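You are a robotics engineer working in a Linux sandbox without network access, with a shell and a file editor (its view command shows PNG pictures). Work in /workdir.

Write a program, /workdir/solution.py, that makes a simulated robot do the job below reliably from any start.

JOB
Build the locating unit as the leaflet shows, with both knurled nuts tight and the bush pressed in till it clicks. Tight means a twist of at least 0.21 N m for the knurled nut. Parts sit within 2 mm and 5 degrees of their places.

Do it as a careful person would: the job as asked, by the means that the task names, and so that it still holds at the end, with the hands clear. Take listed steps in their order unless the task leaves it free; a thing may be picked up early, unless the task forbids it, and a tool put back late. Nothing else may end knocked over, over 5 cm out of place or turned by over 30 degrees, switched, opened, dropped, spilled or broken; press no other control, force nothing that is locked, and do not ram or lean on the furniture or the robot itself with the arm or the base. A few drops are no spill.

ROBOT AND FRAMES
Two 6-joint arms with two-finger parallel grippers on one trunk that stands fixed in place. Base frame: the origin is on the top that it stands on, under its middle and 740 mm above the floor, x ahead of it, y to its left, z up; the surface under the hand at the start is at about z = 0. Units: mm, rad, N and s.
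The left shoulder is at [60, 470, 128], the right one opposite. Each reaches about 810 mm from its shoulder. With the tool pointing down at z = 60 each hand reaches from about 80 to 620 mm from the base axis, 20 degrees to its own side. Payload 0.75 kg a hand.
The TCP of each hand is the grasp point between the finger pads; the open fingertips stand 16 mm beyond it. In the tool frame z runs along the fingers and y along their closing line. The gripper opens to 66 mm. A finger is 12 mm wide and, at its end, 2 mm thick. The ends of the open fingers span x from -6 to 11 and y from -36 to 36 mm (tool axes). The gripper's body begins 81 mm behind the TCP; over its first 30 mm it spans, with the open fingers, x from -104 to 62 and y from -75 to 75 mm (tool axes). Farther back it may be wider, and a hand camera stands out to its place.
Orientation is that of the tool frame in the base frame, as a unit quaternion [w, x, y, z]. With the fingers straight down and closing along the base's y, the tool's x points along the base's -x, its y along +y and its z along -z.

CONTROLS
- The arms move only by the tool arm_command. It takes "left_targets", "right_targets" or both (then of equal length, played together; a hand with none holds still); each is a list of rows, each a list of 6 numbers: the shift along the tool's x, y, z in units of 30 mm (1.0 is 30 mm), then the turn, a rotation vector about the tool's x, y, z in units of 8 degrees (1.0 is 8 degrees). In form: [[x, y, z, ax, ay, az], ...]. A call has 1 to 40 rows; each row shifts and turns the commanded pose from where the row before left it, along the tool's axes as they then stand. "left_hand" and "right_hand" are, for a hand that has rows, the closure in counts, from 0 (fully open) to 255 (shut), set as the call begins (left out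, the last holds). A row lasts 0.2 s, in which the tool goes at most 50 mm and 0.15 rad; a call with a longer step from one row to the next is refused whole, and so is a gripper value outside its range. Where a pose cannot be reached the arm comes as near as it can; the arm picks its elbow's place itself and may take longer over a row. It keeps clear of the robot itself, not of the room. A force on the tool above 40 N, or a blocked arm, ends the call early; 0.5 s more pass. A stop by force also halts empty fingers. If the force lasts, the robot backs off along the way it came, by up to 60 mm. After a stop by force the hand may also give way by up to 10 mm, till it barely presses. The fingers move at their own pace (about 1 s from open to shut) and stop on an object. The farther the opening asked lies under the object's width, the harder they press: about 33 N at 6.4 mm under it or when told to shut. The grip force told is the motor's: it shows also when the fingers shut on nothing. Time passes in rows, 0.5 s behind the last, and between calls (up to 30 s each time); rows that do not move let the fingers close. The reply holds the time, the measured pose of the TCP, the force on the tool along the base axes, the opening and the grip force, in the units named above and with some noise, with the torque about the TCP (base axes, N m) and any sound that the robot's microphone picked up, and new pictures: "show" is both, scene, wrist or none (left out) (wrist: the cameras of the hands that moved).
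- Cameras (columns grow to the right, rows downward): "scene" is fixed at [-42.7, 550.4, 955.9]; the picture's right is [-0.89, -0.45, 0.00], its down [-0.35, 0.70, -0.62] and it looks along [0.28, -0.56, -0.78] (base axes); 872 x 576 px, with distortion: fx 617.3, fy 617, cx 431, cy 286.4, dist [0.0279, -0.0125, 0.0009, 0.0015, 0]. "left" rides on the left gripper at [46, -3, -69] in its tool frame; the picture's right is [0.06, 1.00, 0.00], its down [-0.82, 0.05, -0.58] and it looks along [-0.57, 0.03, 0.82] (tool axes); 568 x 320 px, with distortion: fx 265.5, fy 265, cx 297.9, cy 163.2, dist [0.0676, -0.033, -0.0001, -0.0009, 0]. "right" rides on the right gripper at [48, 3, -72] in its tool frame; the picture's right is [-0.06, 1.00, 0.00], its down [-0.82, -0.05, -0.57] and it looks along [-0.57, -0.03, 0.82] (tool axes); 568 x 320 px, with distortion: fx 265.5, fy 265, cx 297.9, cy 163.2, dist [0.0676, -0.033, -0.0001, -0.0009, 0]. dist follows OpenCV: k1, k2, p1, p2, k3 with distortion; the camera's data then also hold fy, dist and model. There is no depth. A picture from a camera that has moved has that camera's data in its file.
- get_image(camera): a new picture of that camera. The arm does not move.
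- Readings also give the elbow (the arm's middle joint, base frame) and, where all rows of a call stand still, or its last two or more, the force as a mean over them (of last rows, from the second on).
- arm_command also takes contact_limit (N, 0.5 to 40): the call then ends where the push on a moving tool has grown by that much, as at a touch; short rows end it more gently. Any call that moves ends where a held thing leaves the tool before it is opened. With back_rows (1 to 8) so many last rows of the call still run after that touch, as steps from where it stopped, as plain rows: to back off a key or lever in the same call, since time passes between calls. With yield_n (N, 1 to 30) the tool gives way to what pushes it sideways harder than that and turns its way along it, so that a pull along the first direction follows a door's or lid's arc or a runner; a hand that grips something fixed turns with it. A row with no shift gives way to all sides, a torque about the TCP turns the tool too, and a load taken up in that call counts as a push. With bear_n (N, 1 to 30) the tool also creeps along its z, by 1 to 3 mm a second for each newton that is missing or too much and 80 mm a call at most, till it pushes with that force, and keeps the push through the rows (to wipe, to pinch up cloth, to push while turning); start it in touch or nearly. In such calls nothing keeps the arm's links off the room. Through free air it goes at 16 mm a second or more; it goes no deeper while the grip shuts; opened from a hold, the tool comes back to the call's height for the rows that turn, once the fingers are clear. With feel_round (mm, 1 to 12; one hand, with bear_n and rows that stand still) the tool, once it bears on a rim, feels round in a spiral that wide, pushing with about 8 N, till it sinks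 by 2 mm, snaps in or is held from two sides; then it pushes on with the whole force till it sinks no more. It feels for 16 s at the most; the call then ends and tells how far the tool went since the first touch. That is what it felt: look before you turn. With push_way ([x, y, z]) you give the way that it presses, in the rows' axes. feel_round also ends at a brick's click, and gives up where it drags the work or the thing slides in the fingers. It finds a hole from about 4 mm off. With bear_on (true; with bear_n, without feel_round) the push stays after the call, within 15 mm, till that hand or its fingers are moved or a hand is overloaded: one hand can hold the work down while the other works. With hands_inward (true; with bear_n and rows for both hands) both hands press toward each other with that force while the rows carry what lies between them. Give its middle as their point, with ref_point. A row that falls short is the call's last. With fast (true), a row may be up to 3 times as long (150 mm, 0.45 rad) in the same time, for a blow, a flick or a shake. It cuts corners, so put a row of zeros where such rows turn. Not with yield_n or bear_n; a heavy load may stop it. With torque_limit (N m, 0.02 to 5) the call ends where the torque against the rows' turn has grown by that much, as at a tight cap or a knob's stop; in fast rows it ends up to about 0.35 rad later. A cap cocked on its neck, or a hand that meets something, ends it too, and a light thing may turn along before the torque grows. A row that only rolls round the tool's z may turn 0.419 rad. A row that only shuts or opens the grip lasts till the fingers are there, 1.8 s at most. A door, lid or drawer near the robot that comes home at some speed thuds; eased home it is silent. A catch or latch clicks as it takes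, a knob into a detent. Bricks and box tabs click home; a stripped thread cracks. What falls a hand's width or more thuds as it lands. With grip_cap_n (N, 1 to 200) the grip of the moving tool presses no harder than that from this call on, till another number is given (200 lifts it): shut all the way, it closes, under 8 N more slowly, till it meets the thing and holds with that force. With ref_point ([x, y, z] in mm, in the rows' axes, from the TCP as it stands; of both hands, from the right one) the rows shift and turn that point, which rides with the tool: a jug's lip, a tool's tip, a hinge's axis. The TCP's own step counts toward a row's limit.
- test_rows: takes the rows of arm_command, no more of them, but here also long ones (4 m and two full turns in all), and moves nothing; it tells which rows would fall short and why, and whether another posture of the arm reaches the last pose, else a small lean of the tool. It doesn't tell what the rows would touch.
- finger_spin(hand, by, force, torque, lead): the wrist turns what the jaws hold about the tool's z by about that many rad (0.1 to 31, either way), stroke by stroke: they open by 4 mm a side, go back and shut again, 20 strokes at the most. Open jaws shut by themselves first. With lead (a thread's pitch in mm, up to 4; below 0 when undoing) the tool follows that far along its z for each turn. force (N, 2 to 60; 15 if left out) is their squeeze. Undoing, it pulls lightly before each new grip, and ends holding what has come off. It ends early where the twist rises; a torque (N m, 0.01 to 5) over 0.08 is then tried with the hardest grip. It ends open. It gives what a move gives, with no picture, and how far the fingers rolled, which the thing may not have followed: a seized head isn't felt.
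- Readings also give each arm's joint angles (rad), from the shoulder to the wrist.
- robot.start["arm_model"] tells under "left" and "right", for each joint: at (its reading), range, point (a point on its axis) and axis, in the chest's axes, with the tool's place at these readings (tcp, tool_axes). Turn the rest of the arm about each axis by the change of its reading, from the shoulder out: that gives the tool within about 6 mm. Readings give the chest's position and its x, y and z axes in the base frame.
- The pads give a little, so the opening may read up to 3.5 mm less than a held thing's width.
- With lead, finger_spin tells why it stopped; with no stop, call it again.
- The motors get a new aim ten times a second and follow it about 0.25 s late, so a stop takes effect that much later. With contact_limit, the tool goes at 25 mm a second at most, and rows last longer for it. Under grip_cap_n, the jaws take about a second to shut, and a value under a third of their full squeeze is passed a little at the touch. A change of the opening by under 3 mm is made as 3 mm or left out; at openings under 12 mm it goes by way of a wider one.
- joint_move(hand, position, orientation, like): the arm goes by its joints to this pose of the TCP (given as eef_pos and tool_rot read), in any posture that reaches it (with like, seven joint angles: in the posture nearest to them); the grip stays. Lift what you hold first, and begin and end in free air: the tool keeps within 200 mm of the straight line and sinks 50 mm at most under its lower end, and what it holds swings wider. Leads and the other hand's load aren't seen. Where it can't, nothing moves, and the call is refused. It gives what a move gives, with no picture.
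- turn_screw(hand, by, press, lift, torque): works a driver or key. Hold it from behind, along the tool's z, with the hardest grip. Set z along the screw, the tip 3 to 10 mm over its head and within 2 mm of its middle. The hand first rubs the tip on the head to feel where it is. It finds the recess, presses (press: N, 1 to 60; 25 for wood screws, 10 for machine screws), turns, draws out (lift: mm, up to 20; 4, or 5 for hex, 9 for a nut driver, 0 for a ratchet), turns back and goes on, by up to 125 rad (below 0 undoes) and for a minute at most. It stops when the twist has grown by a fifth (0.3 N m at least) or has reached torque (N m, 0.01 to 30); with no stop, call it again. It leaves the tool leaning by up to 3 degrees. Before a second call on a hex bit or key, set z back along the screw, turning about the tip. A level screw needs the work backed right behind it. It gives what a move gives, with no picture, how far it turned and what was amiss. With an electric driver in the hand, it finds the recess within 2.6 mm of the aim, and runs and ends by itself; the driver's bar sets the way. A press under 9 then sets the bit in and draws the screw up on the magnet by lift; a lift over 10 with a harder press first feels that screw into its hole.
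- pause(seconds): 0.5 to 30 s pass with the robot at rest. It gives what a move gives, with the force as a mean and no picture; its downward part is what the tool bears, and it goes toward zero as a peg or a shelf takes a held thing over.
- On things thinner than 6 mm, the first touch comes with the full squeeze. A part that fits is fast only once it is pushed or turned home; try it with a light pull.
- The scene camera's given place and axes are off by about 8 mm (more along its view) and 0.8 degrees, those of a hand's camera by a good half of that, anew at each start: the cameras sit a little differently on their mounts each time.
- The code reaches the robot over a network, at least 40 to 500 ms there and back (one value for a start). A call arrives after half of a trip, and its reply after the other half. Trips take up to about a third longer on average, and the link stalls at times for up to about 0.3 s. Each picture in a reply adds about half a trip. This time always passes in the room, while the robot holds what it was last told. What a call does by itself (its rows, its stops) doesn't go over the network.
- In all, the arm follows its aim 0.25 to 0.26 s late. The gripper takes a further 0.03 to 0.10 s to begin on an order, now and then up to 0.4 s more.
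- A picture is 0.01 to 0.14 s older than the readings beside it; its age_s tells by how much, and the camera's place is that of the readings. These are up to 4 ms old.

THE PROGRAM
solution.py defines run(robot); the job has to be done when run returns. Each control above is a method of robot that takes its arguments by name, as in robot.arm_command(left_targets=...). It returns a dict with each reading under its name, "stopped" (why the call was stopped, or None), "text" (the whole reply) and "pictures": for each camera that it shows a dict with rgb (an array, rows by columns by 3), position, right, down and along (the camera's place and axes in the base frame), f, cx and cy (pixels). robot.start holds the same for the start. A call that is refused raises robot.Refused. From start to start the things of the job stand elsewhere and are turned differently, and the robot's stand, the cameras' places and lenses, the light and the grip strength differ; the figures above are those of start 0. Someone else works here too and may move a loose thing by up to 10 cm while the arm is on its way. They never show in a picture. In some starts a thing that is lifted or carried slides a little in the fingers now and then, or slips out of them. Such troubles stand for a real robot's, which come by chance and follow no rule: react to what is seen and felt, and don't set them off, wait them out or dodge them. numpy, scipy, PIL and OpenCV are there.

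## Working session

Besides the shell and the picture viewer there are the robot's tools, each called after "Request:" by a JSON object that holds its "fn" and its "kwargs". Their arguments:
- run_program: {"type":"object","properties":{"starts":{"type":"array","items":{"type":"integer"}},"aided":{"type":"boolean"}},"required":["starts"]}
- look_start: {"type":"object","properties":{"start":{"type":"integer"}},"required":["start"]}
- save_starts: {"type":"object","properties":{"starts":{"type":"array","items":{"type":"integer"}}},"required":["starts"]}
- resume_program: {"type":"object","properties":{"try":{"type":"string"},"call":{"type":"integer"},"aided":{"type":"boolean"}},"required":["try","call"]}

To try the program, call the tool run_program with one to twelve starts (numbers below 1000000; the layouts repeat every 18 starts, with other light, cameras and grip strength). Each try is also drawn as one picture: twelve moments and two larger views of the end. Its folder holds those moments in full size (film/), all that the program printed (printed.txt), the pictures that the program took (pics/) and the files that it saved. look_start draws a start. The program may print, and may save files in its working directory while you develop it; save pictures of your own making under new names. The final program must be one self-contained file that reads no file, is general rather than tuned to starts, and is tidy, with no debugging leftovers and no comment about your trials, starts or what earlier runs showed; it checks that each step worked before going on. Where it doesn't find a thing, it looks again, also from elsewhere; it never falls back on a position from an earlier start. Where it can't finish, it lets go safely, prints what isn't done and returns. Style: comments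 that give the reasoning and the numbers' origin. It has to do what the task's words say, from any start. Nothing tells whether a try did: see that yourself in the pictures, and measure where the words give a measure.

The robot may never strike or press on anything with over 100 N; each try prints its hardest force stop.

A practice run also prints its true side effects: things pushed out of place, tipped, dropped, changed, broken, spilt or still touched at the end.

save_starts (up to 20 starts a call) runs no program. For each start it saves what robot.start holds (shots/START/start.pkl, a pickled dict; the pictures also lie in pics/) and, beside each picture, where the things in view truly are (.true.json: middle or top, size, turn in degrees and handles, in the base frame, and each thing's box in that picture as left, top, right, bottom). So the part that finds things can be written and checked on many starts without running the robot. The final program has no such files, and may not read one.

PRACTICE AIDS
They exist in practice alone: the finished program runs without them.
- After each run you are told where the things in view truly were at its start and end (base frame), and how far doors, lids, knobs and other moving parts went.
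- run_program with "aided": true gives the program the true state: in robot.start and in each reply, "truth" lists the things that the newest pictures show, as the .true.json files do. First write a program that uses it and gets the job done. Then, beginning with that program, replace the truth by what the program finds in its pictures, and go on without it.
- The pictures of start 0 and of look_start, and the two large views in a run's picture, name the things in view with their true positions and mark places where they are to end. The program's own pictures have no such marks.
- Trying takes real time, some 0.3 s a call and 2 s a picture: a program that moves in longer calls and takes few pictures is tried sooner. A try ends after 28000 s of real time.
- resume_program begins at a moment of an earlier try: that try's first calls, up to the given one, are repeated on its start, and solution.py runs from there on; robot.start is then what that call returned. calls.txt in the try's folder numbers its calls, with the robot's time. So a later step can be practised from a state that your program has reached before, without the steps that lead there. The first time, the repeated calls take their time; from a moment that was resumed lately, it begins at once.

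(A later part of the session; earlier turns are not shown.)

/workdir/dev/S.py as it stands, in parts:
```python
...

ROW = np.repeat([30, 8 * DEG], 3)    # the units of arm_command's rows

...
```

```bash
cd /workdir && cat src/d_world.py
```

```text
# ---------------------------------------------------------------------------------------------- the estimate

class Thing:
    """Something with an uncertain pose relative to its parent (None for the robot's base frame)."""

    def __init__(self, kind=None):
        self.kind, self.shape = kind, SHAPES.get(kind, Shape())
        self.parent, self.local, self.slots = None, np.eye(4), None
        self.credit = 1    # how often it was seen, less how often it was plainly not there

    @property
    def pose(self):
        return self.local if self.parent is None else self.parent.pose @ self.local

    def twists(self):
        """How an error in each of its six values moves it, as twists in the base frame."""
        return adjoint(self.pose)

    def correct(self, step):
        self.local = moved(self.local, step)


class Joints(Thing):
    """An arm's end. Its six values are the joints' offsets from their readings, which stay nearly constant."""

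    def __init__(self, hand):
        super().__init__()
        self.hand, self.reading, self.offsets = hand, np.zeros(6), np.zeros(6)

    @property
    def pose(self):
        return forward(self.hand, self.reading + self.offsets)

    def twists(self):
        axes, points, _ = links(self.hand, self.reading + self.offsets)
        return np.c_[np.cross(points, axes), axes].T

    def correct(self, step):
        self.offsets = self.offsets + step


def spread(across, up, tilt, turn):
    """Standard deviations of a pose: sideways and along its z in mm, tilt and turn in degrees."""
    return np.array([across, across, up, tilt * DEG, tilt * DEG, turn * DEG])


class World:
    """One Kalman filter over the arms, the cameras and all things that have been found."""

    # What no number of edges makes up for: a model's small errors and the lens's.
    FIT_FLOOR = np.diag(spread(0.12, 0.2, 0.12, 0.08) ** 2)

    def __init__(self):
        self.things, self.covariance = [], np.zeros((0, 0))
        self.wood, self.bare = {}, np.zeros(GRID.shape[:2], bool)

    def put(self, thing, local, deviations, parent=None):
        """Enters a thing, or forgets what was known of it."""
        if thing.slots is None:
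            thing.slots = slice(len(self.covariance), len(self.covariance) + 6)
            self.covariance = np.pad(self.covariance, (0, 6))
        if thing not in self.things:
            self.things.append(thing)
        thing.local, thing.parent = local, parent
        self.fade(thing, 0, deviations)
        return thing

    def fade(self, thing, keep, deviations, about=np.eye(4)):
        """Keeps a share of a thing's error and adds new uncertainty, with turns about a point of the thing."""
        self.covariance[thing.slots] *= keep
        self.covariance[:, thing.slots] *= keep
        self.covariance[thing.slots, thing.slots] += adjoint(about) * np.square(deviations) @ adjoint(about).T

    def drop(self, thing):
        if thing in self.things:
            self.things.remove(thing)

    def all(self, kind):
        return [thing for thing in self.things if thing.kind == kind]

    def loose(self, kinds):
        return [thing for thing in self.things if thing.kind in kinds and thing.parent is None]

    def solids(self, frame=np.eye(4), without=()):
        into = inverse(frame)
        placed = [(into @ thing.pose, thing.shape.solids) for thing in self.things if thing not in without]
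        return Solids([(where @ middle, half, is_round) for where, solids in placed + [(into, STAND)]
                       for middle, half, is_round in solids])

    def relative(self, camera, thing):
        """A thing's pose in a camera, how it depends on the filter's values, and its covariance."""
        jacobian = np.zeros((6, len(self.covariance)))
        for link, sign in ((thing, 1), (camera, -1)):
            while link is not None:
                jacobian[:, link.slots] += sign * link.twists()
                link = link.parent
        jacobian = adjoint(inverse(thing.pose)) @ jacobian
        return inverse(camera.pose) @ thing.pose, jacobian, jacobian @ self.covariance @ jacobian.T + self.FIT_FLOOR

    def absorb(self, thing, match):
        """The filter's update, repeated because the first corrections of the joints are large."""
        soften = np.linalg.inv(np.eye(6) + match.information @ self.FIT_FLOOR)
        information, pull = soften @ match.information, soften @ match.pull
        total = np.zeros(len(self.covariance))
        for _ in range(3):
            expected, jacobian, _ = self.relative(match.view.camera, thing)
            shared = self.covariance @ jacobian.T
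            gain = shared @ np.linalg.inv(np.eye(6) + information @ jacobian @ shared)
            step = gain @ (pull - information @ (between(match.pose, expected) - jacobian @ total)) - total
            total += step
            for each in self.things:
                each.correct(step[each.slots])
        self.covariance = self.covariance - gain @ information @ shared.T
        self.covariance = (self.covariance + self.covariance.T) / 2

    def view(self, picture, camera):
        """Prepares a picture. Colours are judged against the wood in each camera's first, wide picture."""
        view = View(picture, camera)
        if camera not in self.wood:
            tints = view.tints[view.valid > 0]
            wooden = (tints[:, 0] > 0.1) & (tints[:, 0] < 0.5) & (tints[:, 1] < -0.18) & (tints[:, 1] > -0.7) & (tints[:, 2] > 4.2)
            self.wood[camera] = np.median(tints[wooden if wooden.any() else ~wooden], axis=0)
        view.wood = self.wood[camera]
        return view

    def match(self, view, thing, shape=None):
        """Fits a thing near where it is expected, as widely as that is uncertain. Nothing is changed yet."""
        shape = shape or thing.shape
        expected, _, covariance = self.relative(view.camera, thing)
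        others = self.solids(view.camera.pose, without=[thing])
        pixel = max(expected[2, 3], 50) / view.focal[0]
        deviations = np.sqrt(np.diag(covariance))
        radius = min(3 * deviations[:2].max(), 120)
        swing = 2.5 * deviations[5] if shape.period else 0
        starts = [expected]
        if radius + swing * shape.radius > 6 * pixel and expected[2, 3] > 50:
            # Turn and height are stepped so that the outline shifts by some five pixels from one to the next.
            span = shape.radius / pixel / 5
            turns = np.linspace(-swing, swing, 2 * min(round(swing * span), 5) + 1) if swing * span > 0.5 else [0]
            rise = 2.5 * deviations[2]
            count = min(round(rise / np.linalg.norm(expected[:3, 3]) * span), 6)
            tried = [expected @ pose((0, 0, up), rot_z(turn)) for turn in turns
                     for up in (np.linspace(-rise, rise, 2 * count + 1) if count else [0])]
            starts += [start for _, start in best_shifts(view, shape, tried, expected[:3, :2].T, radius)[:6]]
        blur = radius + 3 * (deviations[2] + deviations[3:5].max() * shape.radius)
        matches = [Match(view, shape, start, expected, covariance, others, np.clip(blur / pixel, 3, 8)) for start in starts]
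        return max(matches, key=lambda match: match.merit)

    def track(self, view, thing, shape=None, quality=0.5):
        """Updates a thing from a view if it is there. Where it had to be sought widely, a poor fit may be chance."""
        match, wide = self.match(view, thing, shape), np.diag(self.relative(view.camera, thing)[2]).max() > 10 ** 2
        found = match.convincing and match.quality > quality and (not wide or (match.seen > 0.4 and match.quality > 0.7))
        if found:
            self.absorb(thing, match)
        return found

    def turned_over(self, view, part):
        """Notes if a part is upside down after all. From afar, or along its axis, it passes for an upright one."""
        flipped = TOPPLED.get(part.kind, [None])[-1]
        if part.shape is not SHAPES[part.kind] or not flipped or flipped.period:
            return False
        match = self.match(view, part, flipped)
        if match.convincing and match.merit > self.match(view, part).merit + 0.02:
            part.shape = flipped
        return part.shape is flipped

    @staticmethod
    def in_sight(view, thing):
        return view.shows(apply(inverse(view.camera.pose) @ thing.pose, thing.shape.fixed_edges[:, :3])).mean() > 0.4

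    def track_held(self, view, part, pinch):
        """Updates a part that is pinched at a point along its y. It may have slid on the pads or swung between them."""
        steady = self.match(view, part)
        expected, _, covariance = self.relative(view.camera, part)
        covariance = covariance + adjoint(pinch) * SLIDE ** 2 @ adjoint(pinch).T
        swung = [expected @ pinch @ pose(rotation=rot_y(swing * DEG)) @ inverse(pinch) for swing in range(-20, 21, 4)]
        starts = swung[3:8] + [start for _, start in best_shifts(view, part.shape, swung, expected[:3, [0, 2]].T, 8)[:4]]
        others = self.solids(view.camera.pose, without=[part])
        slid = max((Match(view, part.shape, start, expected, covariance, others, 8) for start in starts), key=lambda match: match.merit)
        # One camera tells little about depth and tilt, so a slide counts only if it shifts the outline clearly.
        rims = part.shape.fixed_edges[:, :3]
        shift = np.linalg.norm(view.project(apply(slid.pose, rims)) - view.project(apply(steady.pose, rims)), axis=1).mean()
        if min(steady.seen, slid.seen) > 0.15 and slid.quality > 0.5 and slid.rims > max(steady.rims + 0.3, 0.7) and shift > 3:
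            print(f'    SLID {between(expected @ pinch, slid.pose @ pinch).round(2)} rims {steady.rims:.2f} -> {slid.rims:.2f}')  # dbg
            self.fade(part, 1, SLIDE, pinch)
            self.absorb(part, slid)
        elif steady.seen > 0.15 and steady.quality > 0.5:
            self.absorb(part, steady)
        else:  # dbg
            print(f'    held part unseen q {steady.quality:.2f} {slid.quality:.2f} c {steady.colour:.2f} seen {steady.seen:.2f}')  # dbg

    def review(self, view):
        """Checks the loose parts in a view, and drops what was a false find or has been taken away."""
        for part in self.loose(PARTS):
            if np.linalg.norm(part.pose[:3, 3] - view.camera.pose[:3, 3]) < sight(part.kind):
                match = self.match(view, part)
                if match.seen > 0.3 and match.convincing and match.quality > 0.58:
                    self.absorb(part, match)
                    part.credit = min(part.credit + 1, 3)
                elif match.seen > 0.5:
                    part.credit -= 1
                    print(f'    missed {part.kind} {part.pose[:3, 3].round()} q {match.quality:.2f} seen {match.seen:.2f} credit {part.credit}')  # dbg
                    if not part.credit:
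                        self.drop(part)

    def note_bare_top(self, view):
        """Marks where the wood shows: there is clutter on the top that has no model."""
        points = apply(inverse(view.camera.pose), GRID)
        self.bare |= view.shows(points) & (points[..., 2] < 500) & (sample(view.like('wood'), view.project(points)) > 0.5)

    def shown(self, view, farthest):
        """The cells of the top on which a part would show whole, and near enough."""
        points = apply(inverse(view.camera.pose), CELLS + (0, 0, BASE_TOP + 1))
        in_sight = cv2.erode((view.shows(points) & (np.linalg.norm(points, axis=2) < farthest)).astype(np.uint8), np.ones((5, 5)))
        return (in_sight > 0) & ~self.solids(view.camera.pose).hide(points.reshape(-1, 3), np.zeros(3)).reshape(in_sight.shape)

    def postures(self, kind, places, astray):
        """For each place, how a thing can rest there, as (shape, height): as it is kept, or in any way if it is astray."""
        floors = [(0.0, None)] * len(places)
        for thing in self.things:
            if thing.shape.deck and kind in PARTS:
                under = thing.shape.body.distance(apply(inverse(thing.pose), np.c_[places, 0 * places[:, 0] + thing.pose[2, 3] + 1.5])) < 0
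                top = round(thing.pose[2, 3] + thing.shape.deck)
                floors = [(top, thing.kind) if covers and top > floor[0] else floor for covers, floor in zip(under, floors)]
        every = [([KEPT[kind, below]] if (kind, below) in KEPT else [])
                 + [(shape if below else ON_WOOD.get(shape, shape), height) for shape in [SHAPES[kind]] + TOPPLED.get(kind, [])]
                 for height, below in floors]
        home = 'board' if kind in ON_BOARD else None
        return every if astray else [postures[:below == home] for postures, (_, below) in zip(every, floors)]

    def search(self, view, kind, astray):
        """Looks for one more thing of a kind. Gives the best find, as enter takes it, or None."""
        view = self._without_known_edges(view) if astray else view
        into, others = inverse(view.camera.pose), self.solids(view.camera.pose)
        rounds = Solids([(into @ thing.pose @ solid[0], *solid[1:]) for thing in self.things for solid in thing.shape.solids if solid[2]])
        places = LEAFLET_SEEDS if kind == 'leaflet' else self._seeds(view, kind)
        proposals = {}
        for place, postures in zip(places, self.postures(kind, places, astray)):
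            for rank, (shape, height) in enumerate(postures):
                # Turning in steps that shift its far end by 8 mm keeps an outline within the blur of the coarse search.
                turns = np.arange(0, shape.period, 8 / shape.radius) if shape.period else [0]
                if kind == 'leaflet':
                    turns = np.arange(-0.5, 0.5, 0.05)
                starts = [into @ pose((*place, height), rot_z(turn)) for turn in turns]
                for score, start in best_shifts(view, shape, starts, into[:3, :2].T, 0.4 * shape.radius + 15 if is_large(kind) else 22)[:2]:
                    proposals.setdefault(shape, []).append((score, start, height, rank))
        finds = []
        for shape, entries in proposals.items():
            entries = (entry for entry in sorted(entries, key=lambda entry: -entry[0]) if self._stands_free(shape, entry[1], others, rounds))
            for _, start, height, rank in itertools.islice(entries, 12):
                # A plate that was dropped may lie aslant on something.
                for doubt, deviations in enumerate([RESTING, ASLANT] if astray and shape.deck else [RESTING]):
                    covariance = self._covariance_at(view.camera, view.camera.pose @ start) + np.diag(deviations ** 2)
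                    match = Match(view, shape, start, start, covariance, others, 6 + 2 * doubt)
                    if (self._is_find(kind, match) and self._stands_free(shape, match.pose, others, rounds)
                            and (shape, height) in self.postures(kind, (view.camera.pose @ match.pose)[None, :2, 3], astray)[0]):
                        finds.append((match.merit - 0.04 * min(rank, 2) - 0.12 * doubt, match, height, deviations))
        return max(finds, key=lambda find: find[0])[1:] if finds else None

    def _without_known_edges(self, view):
        """With all postures to choose from, some shape would be found along the edges of what is known."""
        valid = view.valid.copy()
        for thing in self.things:
            where = inverse(view.camera.pose) @ thing.pose
            edges = thing.shape.edges(inverse(where)[:3, 3])
            ends = apply(where, edges[:, None, :3] + np.array([[-3], [3]]) * edges[:, None, 3:6])
            cv2.polylines(valid, view.project(ends[view.shows(ends).all(1)]).round().astype(np.int32), False, 0, 2)
        return view.variant(valid=valid)

    @staticmethod
    def _is_find(kind, match):
        """The leaflet is too big for one picture, but a corner with two clean edges tells enough."""
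        seen, quality = {'leaflet': (0.18, 0.85), 'board': (0.4, 0.8), 'base': (0.4, 0.72)}.get(kind, (0.4, 0.65))
        # Any two lines side by side pass for a dowel's flanks, though seldom in the hue.
        rims = 0.62 if kind == 'dowel' and not match.shape.by_hue else 0.5
        return match.convincing and match.colour > 0.4 and match.seen > seen and match.quality > quality and match.rims > rims

    @staticmethod
    def _stands_free(shape, where, others, rounds):
        """It may not lie within something known, nor line up with a known round thing, whose edges could pass for its own."""
        edges = apply(where, shape.edges(inverse(where)[:3, 3])[::3, :3])
        return (len(edges) > 0 and others.distance(apply(where, shape.skin)).min() > -2
                and rounds.hide(3 * edges, np.zeros(3), margin=1.5).mean() < 0.4)

    def _seeds(self, view, kind):
        """Small things are sought all over the top; for the large ones only the best patches of their colour are tried."""
        shape, spacing = SHAPES[kind], 5 if is_large(kind) else 30
        places, middle = GRID[::spacing // 5, ::spacing // 5], shape.skin.mean(0)
        points = apply(inverse(view.camera.pose), places + (0, 0, middle[2] + 8))
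        in_sight = view.shows(points) & (np.linalg.norm(points, axis=2) < sight(kind))
        if not is_large(kind):
            return places[cv2.dilate(in_sight.astype(np.uint8), np.ones((3, 3))) * (points[..., 2] > 40) > 0][:, :2]
        like, size = sample(view.like(shape.colour), view.project(points)) * in_sight, shape.radius / 3 / spacing
        patch = cv2.GaussianBlur(like, (0, 0), size) - 0.7 * cv2.GaussianBlur(like, (0, 0), 2.5 * size)
        peaks = (patch == cv2.dilate(patch, np.ones((int(2 * size) | 1,) * 2))) & (patch > 0.08)
        return places[peaks][np.argsort(-patch[peaks])[:8], :2] - (middle[0], 0)

    def _covariance_at(self, camera, where):
        """How uncertain a known pose is as a camera sees it."""
        probe = Thing()
        probe.local, probe.slots = where, slice(0, 6)
        _, jacobian, _ = self.relative(camera, probe)
        jacobian[:, probe.slots] -= np.eye(6)
        return jacobian @ self.covariance @ jacobian.T

    def enter(self, kind, match, height, deviations):
        """Enters a thing that was found, and the rails under a shim."""
        thing, where = Thing(kind), match.view.camera.pose @ match.pose
        level = pose((*where[:2, 3], height), rot_z(heading(where[:3, 0])))
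        thing.shape = match.shape
        self.put(thing, level if deviations is RESTING else where, deviations * (3, 3, 1, 1, 1, 2))
        self.absorb(thing, match)
        if 'shim' in kind and height == RAIL_TOP and deviations is RESTING:
            self.put(Thing('rails'), raised(thing.pose, -RAIL_TOP), np.zeros(6))
        return thing


def is_large(kind):
    return SHAPES[kind].radius > 50


def sight(kind):
    """Up to what distance a thing shows well enough: the smallest then span some ten pixels."""
    return 900 if kind in LANDMARKS else 330 if kind in ON_BOARD else 450


LANDMARKS = ('base', 'leaflet', 'board')
ON_BOARD = ('nut', 'bush', 'washer', 'dowel')
PARTS = ('riser', 'green shim', 'blue shim', 'red shim', 'retainer', 'ring', *ON_BOARD, 'pin')
# The top in steps of 5 mm, and in cells of 20 mm.
GRID = np.stack(np.meshgrid(np.arange(-90, 760, 5.0), np.arange(-640, 641, 5.0), 0.0, indexing='ij'), -1)[:, :, 0]
CELLS = GRID[::4, ::4]
LEAFLET_SEEDS = np.array([(x, y) for x in range(400, 800, 120) for y in range(-420, 421, 120)], float)
# How far a part may get out of place in the fingers; the pads allow no more than a slide and a swing.
SLIDE = np.array([3, 0.5, 3, 0.7 * DEG, 7 * DEG, 0.7 * DEG])
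# A thing that rests somewhere is level and at a known height; its place and turn are free.
RESTING, ASLANT = spread(10, 0.3, 0.2, 10), spread(10, 8, 7, 10)
```

```bash
cd /workdir && cat > dev/sheet.py <<'E'
import sys,glob,cv2,numpy as np,os
run,a,b=sys.argv[1],int(sys.argv[2]),int(sys.argv[3]); step=int(sys.argv[4]) if len(sys.argv)>4 else 1; c=int(sys.argv[5]) if len(sys.argv)>5 else 5
fs=[f for f in sorted(glob.glob(f'runs/{run}/pics/*.png')) if a<=int(os.path.basename(f).split('_')[0])<=b and 'scene' not in f][::step]
w=1500//c; h=w*320//568; ims=[]
for f in fs:
    im=cv2.resize(cv2.imread(f),(w,h),interpolation=cv2.INTER_AREA); cv2.putText(im,os.path.basename(f)[:5],(3,16),0,.55,(0,255,255),2); ims.append(im)
while len(ims)%c: ims.append(0*ims[0])
cv2.imwrite('tmp/a.png',np.vstack([np.hstack(ims[i:i+c]) for i in range(0,len(ims),c)])); print(len(fs))
E
python dev/sheet.py 019_start40 8 75 1 6
```

```text
37
```

View /workdir/tmp/a.png

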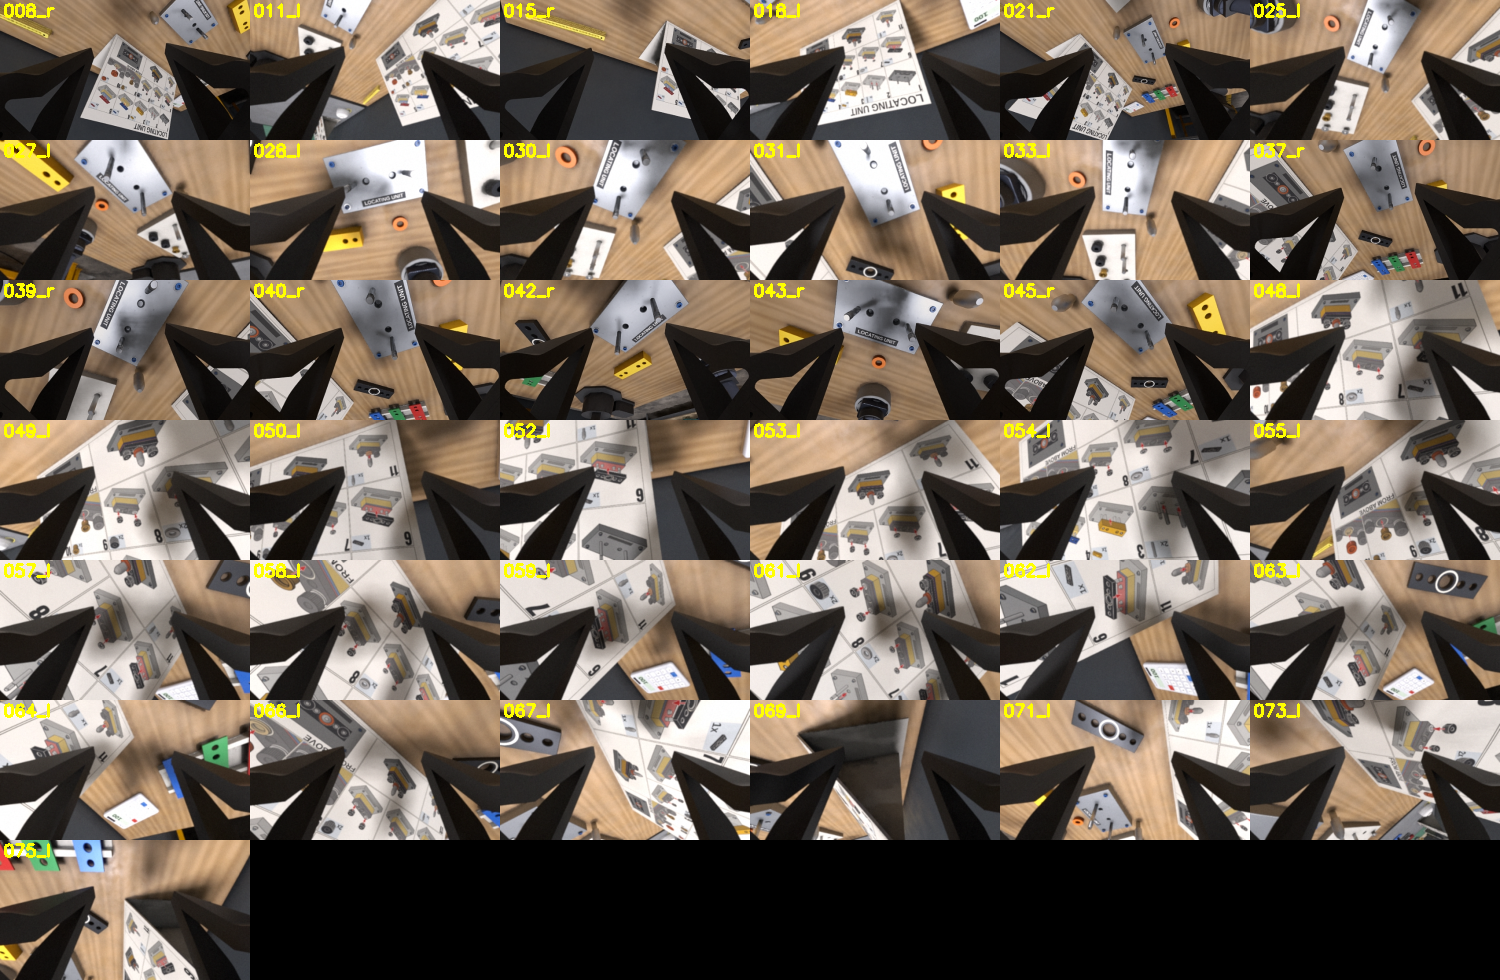

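```bash
cd /workdir && awk '{print $1,$2,$4}' runs/019_start47/calls.txt | awk 'NR>360 && NR%5==0' | tr '\n' ';' | sed 's/arm_command//g'; python dev/sheet.py 019_start47 400 500 1 7
```

```text
365 1065.4 ;370 1071.4 ;375 1077.3 ;380 1083.2 ;385 1089.1 ;390 1105.2 ;395 1118.1 ;400 1134.3 ;405 1147.3 ;410 1162.6 ;415 1177.2 ;420 1185.7 ;425 1199.4 ;430 1209.9 ;435 1222.5 ;440 1242.4 ;445 1252.9 ;450 1269.0 ;455 1300.3 ;460 1310.7 ;465 1323.0 ;470 1334.9 ;475 1345.8 ;480 1359.0 ;485 1367.2 ;490 1383.5 ;495 1415.1 ;500 1467.4 ;505 1517.3 ;510 1573.4 ;515 1625.0 ;520 1669.3 ;525 1701.5 ;530 1757.6 ;535 1811.7 ;540 1869.7 ;545 1915.9 ;550 1969.9 ;555 2024.3 ;560 2075.5 ;565 2124.2 ;570 2172.3 ;575 2235.7 ;580 2285.6 ;585 2339.3 ;590 2390.3 ;23
```

View /workdir/tmp/a.png

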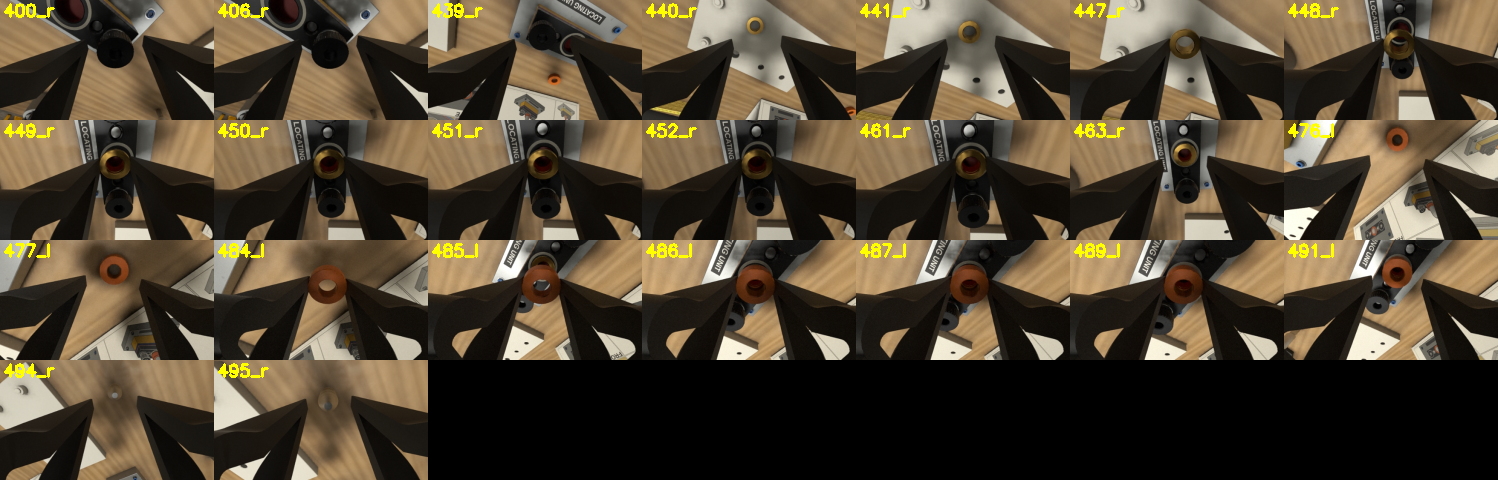

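```bash
cd /workdir && python dev/sheet.py 019_start47 494 545 1 5
```

```text
17
```

View /workdir/tmp/a.png

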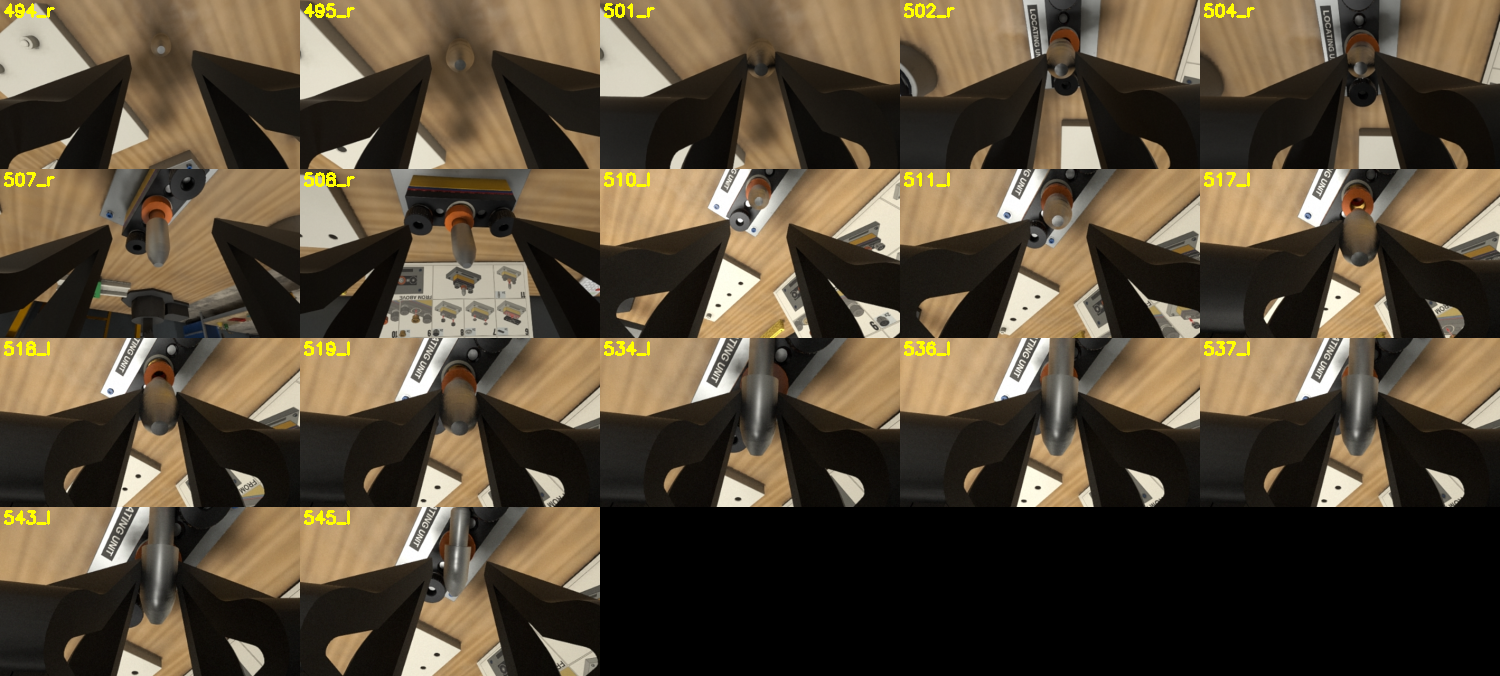

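```bash
cd /workdir && sed -n 488,548p runs/019_start47/calls.txt | awk '{printf "%s:%.1f%s ",$1,$2-p,($4=="arm_command"?"":$4);p=$2}'; echo; tail -32 runs/019_start36/calls.txt | awk '{printf "%s:%.1f%s ",$1,$2-p,($4=="arm_command"?"":$4);p=$2}'; echo; cat src/e_arm.py
```

```text
488:1374.0 489:3.7 490:5.8 491:5.9 492:6.2 493:5.6 494:3.6 495:10.3 496:15.2 497:5.6 498:12.8 499:6.1 500:12.6 501:4.8 502:11.3 503:14.5 504:7.2 505:12.1 506:14.1 507:13.4 508:5.1 509:13.3 510:10.2 511:11.5 512:5.6 513:12.9 514:11.6 515:10.0 516:10.6 517:3.4 518:9.5 519:7.2 520:13.6 521:4.2 522:8.9 523:3.4 524:9.1 525:6.6 526:12.4 527:9.8 528:9.4 529:13.8 530:10.7 531:13.0 532:14.6 533:5.6 534:14.3 535:6.6 536:13.3 537:14.6 538:5.2 539:11.2 540:13.7 541:5.1 542:12.6 543:7.2 544:15.3 545:6.0 546:14.1 547:12.8 548:7.3 
354:978.4 355:1.7 356:3.3 357:3.4 358:3.3 359:3.4 360:1.9 361:1.1 362:1.5 363:2.5 364:3.5 365:3.6 366:3.8 367:1.6 368:1.3 369:1.0 370:2.8 371:1.7 372:4.3 373:3.4 374:3.3 375:2.3 376:1.1 377:1.7 378:1.8 379:1.3 380:1.2 381:1.5 382:2.8 383:1.4 384:2.6 385:6.2 
# ---------------------------------------------------------------------------------------------- moving an arm

ROW = np.repeat([30, 8 * DEG], 3)    # the units of arm_command's rows


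class Trouble(Exception):
    """A step can't go on as planned, but may be tried again."""


class Stuck(Exception):
    """The job can't be finished."""


def quaternion_matrix(q):
    w, axis = q[0], np.array(q[1:], float)
    return cv2.Rodrigues(unit(axis) * 2 * np.arctan2(np.linalg.norm(axis), w))[0]


def camera_pose(picture):
    u, _, v = np.linalg.svd(np.array([picture['right'], picture['down'], picture['along']]).T)
    return pose(picture['position'], u @ v)


def gripper_points(width):
    """Points on the gripper (tool frame) and the room that each needs. The fingertips' corners come first."""
    points = []
    # The fingers taper: their depth, their span in x, and their inner and outer faces from the opening.
    for z, low, high, inner, outer in ((15.5, -6, 9, 0, 2.5), (8, -6, 11, 0, 5.5), (0, -7, 12, 1, 9), (-9, -10, 14, 2, 13),
                                       (-18, -13, 16, 3, 18), (-30, -18, 22, 4, 30), (-45, -22, 25, 6, 40), (-62, -24, 25, 6, 42)):
        points += [(x, side * (width / 2 + y), z, 0 if z > -20 else 4)
                   for side in (-1, 1) for y in (inner, outer) for x in (low, (low + high) / 2, high)]
    points += [(x, y, -81, 10) for x in (-28, 0, 28) for y in np.linspace(-75, 75, 9)]
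    points += [(x, y, -71, 10) for x in (42, 60) for y in (-18, 0, 18)]
    points += [(x, y, -94, 10) for x in (-104, -85, -65, -45) for y in (-20, 0, 20)]
    points += [(x, 0, z, 35) for x, z in ((-85, -120), (-40, -130), (30, -115), (0, -160), (0, -200))]
    return np.array(points, float)


# With the elbow straighter than this, the joints' friction alone reads as 30 N and nears the robot's force stop.
BENT = 0.78


def ease(hand, q):
    """How far joint readings are from the nearest limit, in rad; below zero they are out of bounds.

    The ranges are those of arm_model, less a margin for friction. The elbow must stay bent, the wrist off
    its singular straight, and the robot refuses to swing an arm more than 77 degrees toward its mast.
    """
    waist = (-75.5 * DEG, 1.2) if hand == 'left' else (-1.2, 75.5 * DEG)
    low, high = np.array([waist, (-1.6, 1.17), (0.55, 2.9), (-2.0, 2.0), (0.3, 2.12), (-2.97, 2.97)]).T
    return np.minimum(q - low, high - q).min(-1)


class Arm:
    """Moves one arm to true poses and keeps its part of the filter up to date."""

    # What the joint offsets leave unexplained; it changes over some 150 mm of travel.
    SLACK = spread(0.4, 0.5, 0.12, 0.12)

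    def __init__(self, robot, world, hand):
        self.robot, self.world, self.hand = robot, world, hand
        self.joints = world.put(Joints(hand), np.eye(4), np.array([2, 2, 2, 3, 3, 5]) * DEG)
        self.tool = world.put(Thing(), np.eye(4), self.SLACK, self.joints)
        mount = inverse(self._read_pose(robot.start)) @ camera_pose(robot.start['pictures'][hand])
        self.camera = world.put(Thing(), mount, spread(4.5, 9, 0.45, 0.45), self.tool)
        self.joints.reading = joints_for(hand, self._read_pose(robot.start))
        self.held, self.grip, self.heard = None, None, ''
        self.tried = []    # tool poses that have failed in the present step
        self.note(robot.start)
        self._lose_track()

    def _read_pose(self, reply):
        return pose(reply[self.hand + '_eef_pos'], quaternion_matrix(reply[self.hand + '_tool_rot']))

    def note(self, reply):
        """Takes in a reply's readings."""
        reading = joints_for(self.hand, self._read_pose(reply))
        way = np.abs(reading - self.joints.reading) @ (450, 450, 300, 150, 150, 50) / 150
        keep = np.exp(-way / 2)
        self.tool.local = moved(np.eye(4), keep * between(np.eye(4), self.tool.local))
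        self.world.fade(self.tool, keep, np.sqrt(1 - keep ** 2) * self.SLACK)
        self.world.fade(self.joints, 1, np.full(6, 0.02 * DEG * np.sqrt(way)))
        self.joints.reading, self.reply, self.width = reading, reply, reply[self.hand + '_width']
        self.heard += str(reply.get('heard') or '')

    def _lose_track(self):
        """Rows add to the commanded pose, which can't be read; some calls change it by an unknown amount."""
        self.goal, self.command, self.on_track = self.joints.reading, self._read_pose(self.reply), False
        self.way, self.bias = np.zeros(6), self._friction(self.goal)[0]

    def regain_track(self):
        """A joint move to where the arm is sets the commanded pose outright. For free air only."""
        if not self.on_track:
            place, rotation = (list(self.reply[self.hand + name]) for name in ('_eef_pos', '_tool_rot'))
            like = list(self.reply[self.hand + '_joint angles'])
            try:
                reply = self.robot.joint_move(hand=self.hand, position=place, orientation=rotation, like=like)
            except self.robot.Refused:
                return
            self._lose_track()
            self.on_track = not reply['stopped']
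            self.note(reply)

    def reading_for(self, tool):
        return (joints_for(self.hand, tool @ inverse(self.tool.local)) - self.joints.offsets + np.pi) % (2 * np.pi) - np.pi

    def pose_at(self, reading):
        return forward(self.hand, reading + self.joints.offsets) @ self.tool.local

    @property
    def aim(self):
        """Where the tool is meant to be."""
        return self.pose_at(self.goal)

    @property
    def holding(self):
        """The pads give by up to 3.5 mm; fingers that are closer than that have lost their part."""
        return -5 < self.width - self.grip.width < 2

    def _friction(self, q):
        """How far each joint sags under gravity, and how far friction makes it trail; fitted to test moves."""
        _, points, tool = links(self.hand, q)
        elbow, wrist, hand = (np.hypot(*(p - SHOULDER[self.hand])[:2]) for p in (points[2], points[3], tool[:3, 3] - 100 * tool[:3, 2]))
        moment = 9.81e-3 * (0.5 * elbow * np.sign(q[1] + ELBOW_OFFSET) + 0.5 * wrist + 0.9 * hand)
        return np.array([0, 3.2 * moment, 6, 0, 3, 0]) * 1e-3, np.array([2.5, 1.9 * moment + 4.5, 6.5, 3, 3, 3]) * 1e-3

    def follow(self, path, opening=None, look=False, **options):
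        """Leads the joints through a list of readings, a row or more for each. Gives a view if asked."""
        commands = []
        for q in path:
            self.way = np.where(abs(q - self.goal) > 4e-4, np.sign(q - self.goal), self.way)
            sag, trail = self._friction(q)
            self.goal = q
            commands.append(q - sag + self.way * trail + self.bias)
        rows, last = [], joints_for(self.hand, self.command)
        for q in commands:
            # A row that only rolls the wrist may be nearly three times as long as another.
            most = 0.41 if abs(q - last)[:5].max() < 1e-7 else 0.14
            for count in itertools.count(int(abs(q - last).max() / 0.41) + 1):
                poses = [self.command] + [forward(self.hand, last + (q - last) * (i + 1) / count) for i in range(count)]
                steps = np.array([between(a, b) for a, b in zip(poses, poses[1:])])
                if np.linalg.norm(steps[:, :3], axis=1).max() < 40 and np.linalg.norm(steps[:, 3:], axis=1).max() < most:
                    break
            rows += (steps / ROW).round(6).tolist()
            self.command, last = poses[-1], q
        rows += [[0.0] * 6] * (2 if look else 1)
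        if opening is not None:
            options[self.hand + '_hand'] = int(np.clip(round(255 * (1 - opening / 66.4)), 0, 255))
        for first in range(0, len(rows), 40):
            show = 'wrist' if look and first + 40 >= len(rows) else 'none'
            try:
                reply = self.robot.arm_command(**{self.hand + '_targets': rows[first:first + 40]}, show=show, **options)
            except self.robot.Refused as refusal:
                reply = dict(self.reply, stopped=str(refusal))
            self.note(reply)
            if reply['stopped'] or 'out of reach' in reply['text']:
                self._lose_track()
                raise Trouble(f"the {self.hand} arm was stopped: {reply['stopped'] or 'out of reach'}")
        return self._view(reply) if look else None

    def _view(self, reply):
        return self.mask(self.world.view(reply['pictures'][self.hand], self.camera))

    def mask(self, view, outline_only=False):
        return view.without_fingers(inverse(self.camera.local), self.width, outline_only)

    def find_fingers(self, view):
        """Corrects the camera's mount on the fingers and masks them anew. Only a clean fit counts, as they have inner edges too."""
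        self.world.track(view.variant(valid=view.frame), self.tool, fingers(self.width), quality=0.87)
        return self.mask(view)

    def look(self):
        return self.follow([], look=True)

    def line(self, start, end, step):
        """Readings along a straight line between two tool poses."""
        twist = between(start, end)
        count = int(max(np.linalg.norm(twist[:3]), 300 * np.linalg.norm(twist[3:])) / step) + 1
        return [self.reading_for(moved(start, twist * (i + 1) / count)) for i in range(count)]

    def glide(self, target, step=3, **options):
        return self.follow(self.line(self.aim, target, step), **options)

    def approach(self, target, beyond=0, **options):
        """Comes down on a pose from 14 mm over it, and on by so much.

        Where a joint sticks depends on how it came, so each is brought in over a fresh stroke and always the
        same way; the error that is left then repeats itself and can be taken out.
        """
        over = self.reading_for(raised(target, 14))
        run_up = np.where(self.reading_for(target) - over < -2e-3, -1, 1) * np.array([6, 0, 0, 12, 0, 12]) * 1e-3
        path = self.line(self.aim, self.pose_at(over - run_up), 15) + [over - run_up, over - run_up / 2, over]
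        return self.follow(path + self.line(raised(target, 14), raised(target, -beyond), 3.5), **options)

    def learn(self):
        """Takes out most of the error that the last move in free air has left; the rest of it is chance."""
        self.bias = self.bias + 0.7 * np.clip(self.goal - self.joints.reading, -0.025, 0.025)

    def relax(self, tool):
        """Aims at a pose with no allowance for friction: the joints stay put, and give way alike to all sides."""
        self.goal = np.r_[self.reading_for(tool)[:5], self.goal[5]]
        self.way[:5] = 0

    def roll(self, angle, wait, **options):
        """Rolls the wrist to a reading, after some rows in which the fingers can move."""
        angles = np.linspace(self.goal[5], angle, int(abs(angle - self.goal[5]) / 0.4) + 2)[1:]
        return self.follow([self.goal] * wait + [np.r_[self.goal[:5], each] for each in angles], **options)

    @property
    def twist(self):
        """The torque against a clockwise roll. It comes from the roll's own motor, which has little friction."""
        return -np.dot(self.reply[self.hand + '_wrist_torque'], self._read_pose(self.reply)[:3, 2])

    def room(self, tool, width, solids, cargo=None):
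        """The least free room around the gripper, and around what it holds, at a pose."""
        points = gripper_points(width) if cargo is None else np.vstack([gripper_points(width), cargo])
        places = apply(tool, points[:, :3])
        return (np.minimum(solids.distance(places), places[:, 2] + 2) - points[:, 3]).min()

    def near_turret(self, tool):
        """The robot refuses no pose farther than this from the arm's foot; that was mapped with test_rows."""
        return np.linalg.norm(tool[:2, 3] - SHOULDER[self.hand][:2]) < 225 and tool[2, 3] < 135

    def admits(self, tool):
        """Whether the robot lets the hand come down to a pose, with 6 mm to spare toward the turret."""
        if not self.near_turret(tool):
            return True
        nearer = pose(6 * unit((SHOULDER[self.hand] - tool[:3, 3]) * (1, 1, 0))) @ tool
        over, *down = (self.reading_for(raised(nearer, up)) for up in (130, 45, -3))
        poses = [forward(self.hand, q) for q in [*np.linspace(joints_for(self.hand, self.command), over, 6), *down]]
        rows = [(between(a, b) / ROW).round(6).tolist() for a, b in zip(poses, poses[1:])]
        try:
            return 'fall short' not in self.robot.test_rows(**{self.hand + '_targets': rows})['text']
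        except self.robot.Refused:
            return False

    def within_reach(self, tool):
        """The pose itself, or the same place with the tool leaning out as far as keeps the elbow bent."""
        out = tool[:2, 3] - SHOULDER[self.hand][:2]
        for lean in np.arange(0, 50, 2) * DEG:
            leant = pose(tool[:3, 3], cv2.Rodrigues(np.r_[unit(out)[::-1] * (1, -1), 0] * lean)[0] @ tool[:3, :3])
            reading = self.reading_for(leant)
            if reading[2] > BENT - 0.08 and reading[4] < 2.1:
                break
        return leant

    def upright_path(self, tool, height):
        """Readings from a pose straight up to a height."""
        rises = np.linspace(0, max(height - tool[2, 3], 0), int(max(height - tool[2, 3], 0) / 18) + 2)
        return [self.reading_for(self.within_reach(raised(tool, rise))) for rise in rises]

    def travel(self, target, **options):
        """Goes up, across and down to a pose, at the lowest height that keeps well clear of everything."""
        solids, cargo = self.world.solids(without=[self.held]), None
        if self.held:
            edges = apply(self.held.local, self.held.shape.fixed_edges[::4, :3])
            cargo = np.c_[edges, np.zeros(len(edges))]
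        width, routes = max(self.width, options.get('opening', 0)), []
        for height, tuck in itertools.product((0, 110, 140, 170, 200, 240, 290), (0, 0.5)):
            up, down = self.upright_path(self.aim, height), self.upright_path(target, height)[::-1]
            # Tucking the arm in on the way takes the hand past the leaflet.
            count = int((abs(down[0] - up[-1]) * (500, 500, 400, 250, 250, 240)).max() / 30) + 2
            shares = np.linspace(0, 1, count)[:, None]
            across = up[-1] + shares * (down[0] - up[-1]) + tuck * np.sin(np.pi * shares) * (0, -0.6, 0.6, 0, 0, 0)
            finer = np.vstack([across, (across[1:] + across[:-1]) / 2])
            path = up + list(across[1:-1]) + down
            tools = [self.pose_at(q) for q in finer]
            if ease(self.hand, np.array(path)).min() > min(ease(self.hand, self.goal), 0) - 0.03 and not any(map(self.near_turret, tools)):
                routes.append((min(self.room(tool, width, solids, cargo) for tool in tools), path))
                if routes[-1][0] > 18:
                    break
        room, path = max(routes, key=lambda route: route[0], default=(0, None))
        if room < 4:
            raise Trouble(f'the {self.hand} arm has no free way')
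        self.bias = np.zeros(6)
        return self.follow([q for before, q in zip([self.goal] + path, path) if abs(q - before).max() > 1e-4], **options)

    def park(self):
        """Out to the arm's own side, clear of the other arm."""
        side = 1 if self.hand == 'left' else -1
        target = pose(SHOULDER[self.hand] + (210, side * 110, 200), rot_z(side * 0.48) @ DOWN)
        if np.linalg.norm(self.aim[:3, 3] - target[:3, 3]) > 40:
            self.travel(target)

    def viewpoints(self, target, distance, tilt, turn, leeway=40):
        """Tool poses that show a place over the fingertips, the best first.

        They keep near a distance, a tilt from straight above and a turn of the hand, the last within its leeway.
        """
        options = np.array(list(itertools.product(range(-leeway, leeway + 1, 20), (0, 12, 24), range(-30, 36, 5), (0, 35, 70))))
        turns, tilts, leans, farther = options[np.argsort(abs(options) @ (1 / 40, 1 / 10, 1 / 15, 1 / 30), kind='stable')].T
        out = heading(np.array(target[:2]) - SHOULDER[self.hand][:2])
        # The line of sight that passes over the fingertips lies 19 degrees off the tool's axis.
        rotations = rot_z(out) @ rot_y(-leans * DEG) @ rot_z((turn + turns) * DEG) @ rot_y((19 - tilt - tilts) * DEG) @ DOWN
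        ahead = self.camera.local[:3, 3] + np.outer(distance + farther, rot_y(-19 * DEG)[:, 2])
        tools = pose(target - np.einsum('nij,nj->ni', rotations, ahead), rotations)
        readings, solids = self.reading_for(tools), self.world.solids(without=[self.held])
        return (tool for tool in tools[(ease(self.hand, readings) > 0.03) & (readings[:, 2] > BENT)]
                if not self.near_turret(tool) and self.room(tool, 66, solids) > 25)
```

```bash
cd /workdir && python - <<'E'
import glob,os,numpy as np,time
t0=min(os.path.getmtime(f) for f in glob.glob('runs/019_start*/solution.py'))
for s in range(36,48):
    d=f'runs/019_start{s}'; T=np.array([float(l.split()[1]) for l in open(d+'/calls.txt')]); dt=np.diff(T)
    pics=sorted(glob.glob(d+'/pics/*.png')); 
    print(s,len(T),'min dt per 25 calls:',' '.join('%.1f'%np.percentile(dt[i:i+25],20) for i in range(0,len(dt),25)),'| real end %.0f'%(os.path.getmtime(d+'/calls.txt')-t0), '%.0f'%(os.path.getmtime(pics[-1])-t0))
for s,n in ((40,377),(47,495)):
    for f in sorted(glob.glob(f'runs/019_start{s}/pics/*t.png')):
        k=int(os.path.basename(f)[:3])
        if abs(k-n)<25: print(s,k,'%.0f'%(os.path.getmtime(f)-t0),end='; ')
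    print()
E
grep -n "setNumThreads\|THREADS\|^import\|^from" solution.py; python -c "
import cv2,os;print(cv2.getNumThreads(),os.cpu_count(),len(os.sched_getaffinity(0)));import threadpoolctl;print(threadpoolctl.threadpool_info())"; env | grep -i thread
```

```text
36 385 min dt per 25 calls: 3.4 2.6 1.4 1.7 1.6 1.7 1.5 1.4 1.3 1.1 1.2 1.2 1.1 1.4 1.4 1.4 | real end -1798350898 -1798350898
37 568 min dt per 25 calls: 3.0 3.7 1.4 1.7 1.1 0.2 0.2 0.2 1.1 1.5 1.5 1.5 1.2 1.1 1.3 1.1 1.1 1.1 1.9 1.5 1.3 1.5 1.3 | real end -1798350898 -1798350898
38 487 min dt per 25 calls: 3.3 4.1 1.6 1.7 1.7 1.6 1.4 1.6 1.4 1.3 1.2 1.6 1.0 1.1 1.7 1.0 1.1 1.3 1.4 1.3 | real end -1798350898 -1798350898
39 426 min dt per 25 calls: 3.7 3.8 1.5 1.7 1.6 1.6 1.5 1.4 1.7 1.2 1.3 1.2 1.2 1.2 1.3 1.4 1.6 | real end -1798350898 -1798350898
40 430 min dt per 25 calls: 3.4 2.5 5.5 5.2 0.9 4.8 5.2 6.5 5.9 3.2 1.2 1.6 1.4 1.6 1.6 4.6 4.2 1.8 | real end -1798350898 -1798350898
41 427 min dt per 25 calls: 3.3 4.2 1.6 1.6 1.8 1.6 1.7 1.5 1.5 1.3 1.2 1.6 1.7 1.2 1.4 1.5 1.6 6.8 | real end -1798350898 -1798350898
42 414 min dt per 25 calls: 3.6 3.2 1.5 1.7 1.5 1.5 1.5 1.3 1.6 1.1 1.1 1.9 1.1 1.1 1.6 1.6 1.4 | real end -1798350898 -1798350898
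43 403 min dt per 25 calls: 3.6 3.8 1.4 1.7 1.5 1.6 1.4 1.5 1.2 1.1 1.8 1.1 1.1 1.6 1.6 1.3 3.3 | real end -1798350898 -1798350898
44 421 min dt per 25 calls: 3.6 4.0 1.6 1.4 1.7 1.5 1.5 1.4 1.3 1.2 1.2 1.2 1.2 1.2 1.5 1.4 1.7 | real end -1798350898 -1798350898
45 416 min dt per 25 calls: 2.6 3.8 1.3 1.6 1.4 1.3 1.3 1.3 1.4 1.0 1.0 1.5 1.0 1.0 1.3 1.2 1.4 | real end -1798350898 -1798350898
46 422 min dt per 25 calls: 3.7 4.1 1.7 1.4 1.7 1.7 1.1 1.3 1.5 1.5 1.1 1.1 1.1 1.1 1.3 1.4 1.3 | real end -1798350898 -1798350898
47 593 min dt per 25 calls: 3.4 3.7 3.2 1.5 1.7 0.3 0.2 1.6 1.6 1.5 1.4 1.2 1.1 1.6 1.2 1.2 1.6 1.5 1.6 1.7 6.4 7.1 6.8 6.7 | real end -1798350898 -1798350898
40 357 -1798350898; 40 358 -1798350898; 40 359 -1798350898; 40 368 -1798350898; 40 370 -1798350898; 40 371 -1798350898; 40 372 -1798350898; 40 378 -1798350898; 40 379 -1798350898; 40 380 -1798350898; 40 381 -1798350898; 40 386 -1798350898; 40 388 -1798350898; 40 390 -1798350898; 40 391 -1798350898; 40 398 -1798350898; 40 399 -1798350898; 40 400 -1798350898; 40 401 -1798350898; 
47 476 -1798350898; 47 477 -1798350898; 47 484 -1798350898; 47 485 -1798350898; 47 486 -1798350898; 47 487 -1798350898; 47 489 -1798350898; 47 491 -1798350898; 47 494 -1798350898; 47 495 -1798350898; 47 501 -1798350898; 47 502 -1798350898; 47 504 -1798350898; 47 507 -1798350898; 47 508 -1798350898; 47 510 -1798350898; 47 511 -1798350898; 47 517 -1798350898; 47 518 -1798350898; 47 519 -1798350898; 
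10:import copy
11:import itertools
12:from contextlib import suppress
13:from functools import cached_property
15:import cv2
16:import numpy as np
2 2 2Traceback (most recent call last):
  File "<string>", line 2, in <module>
    import cv2,os;print(cv2.getNumThreads(),os.cpu_count(),len(os.sched_getaffinity(0)));import threadpoolctl;print(threadpoolctl.threadpool_info())
                                                                                         ^^^^^^^^^^^^^^^^^^^^
ModuleNotFoundError: No module named 'threadpoolctl'
```

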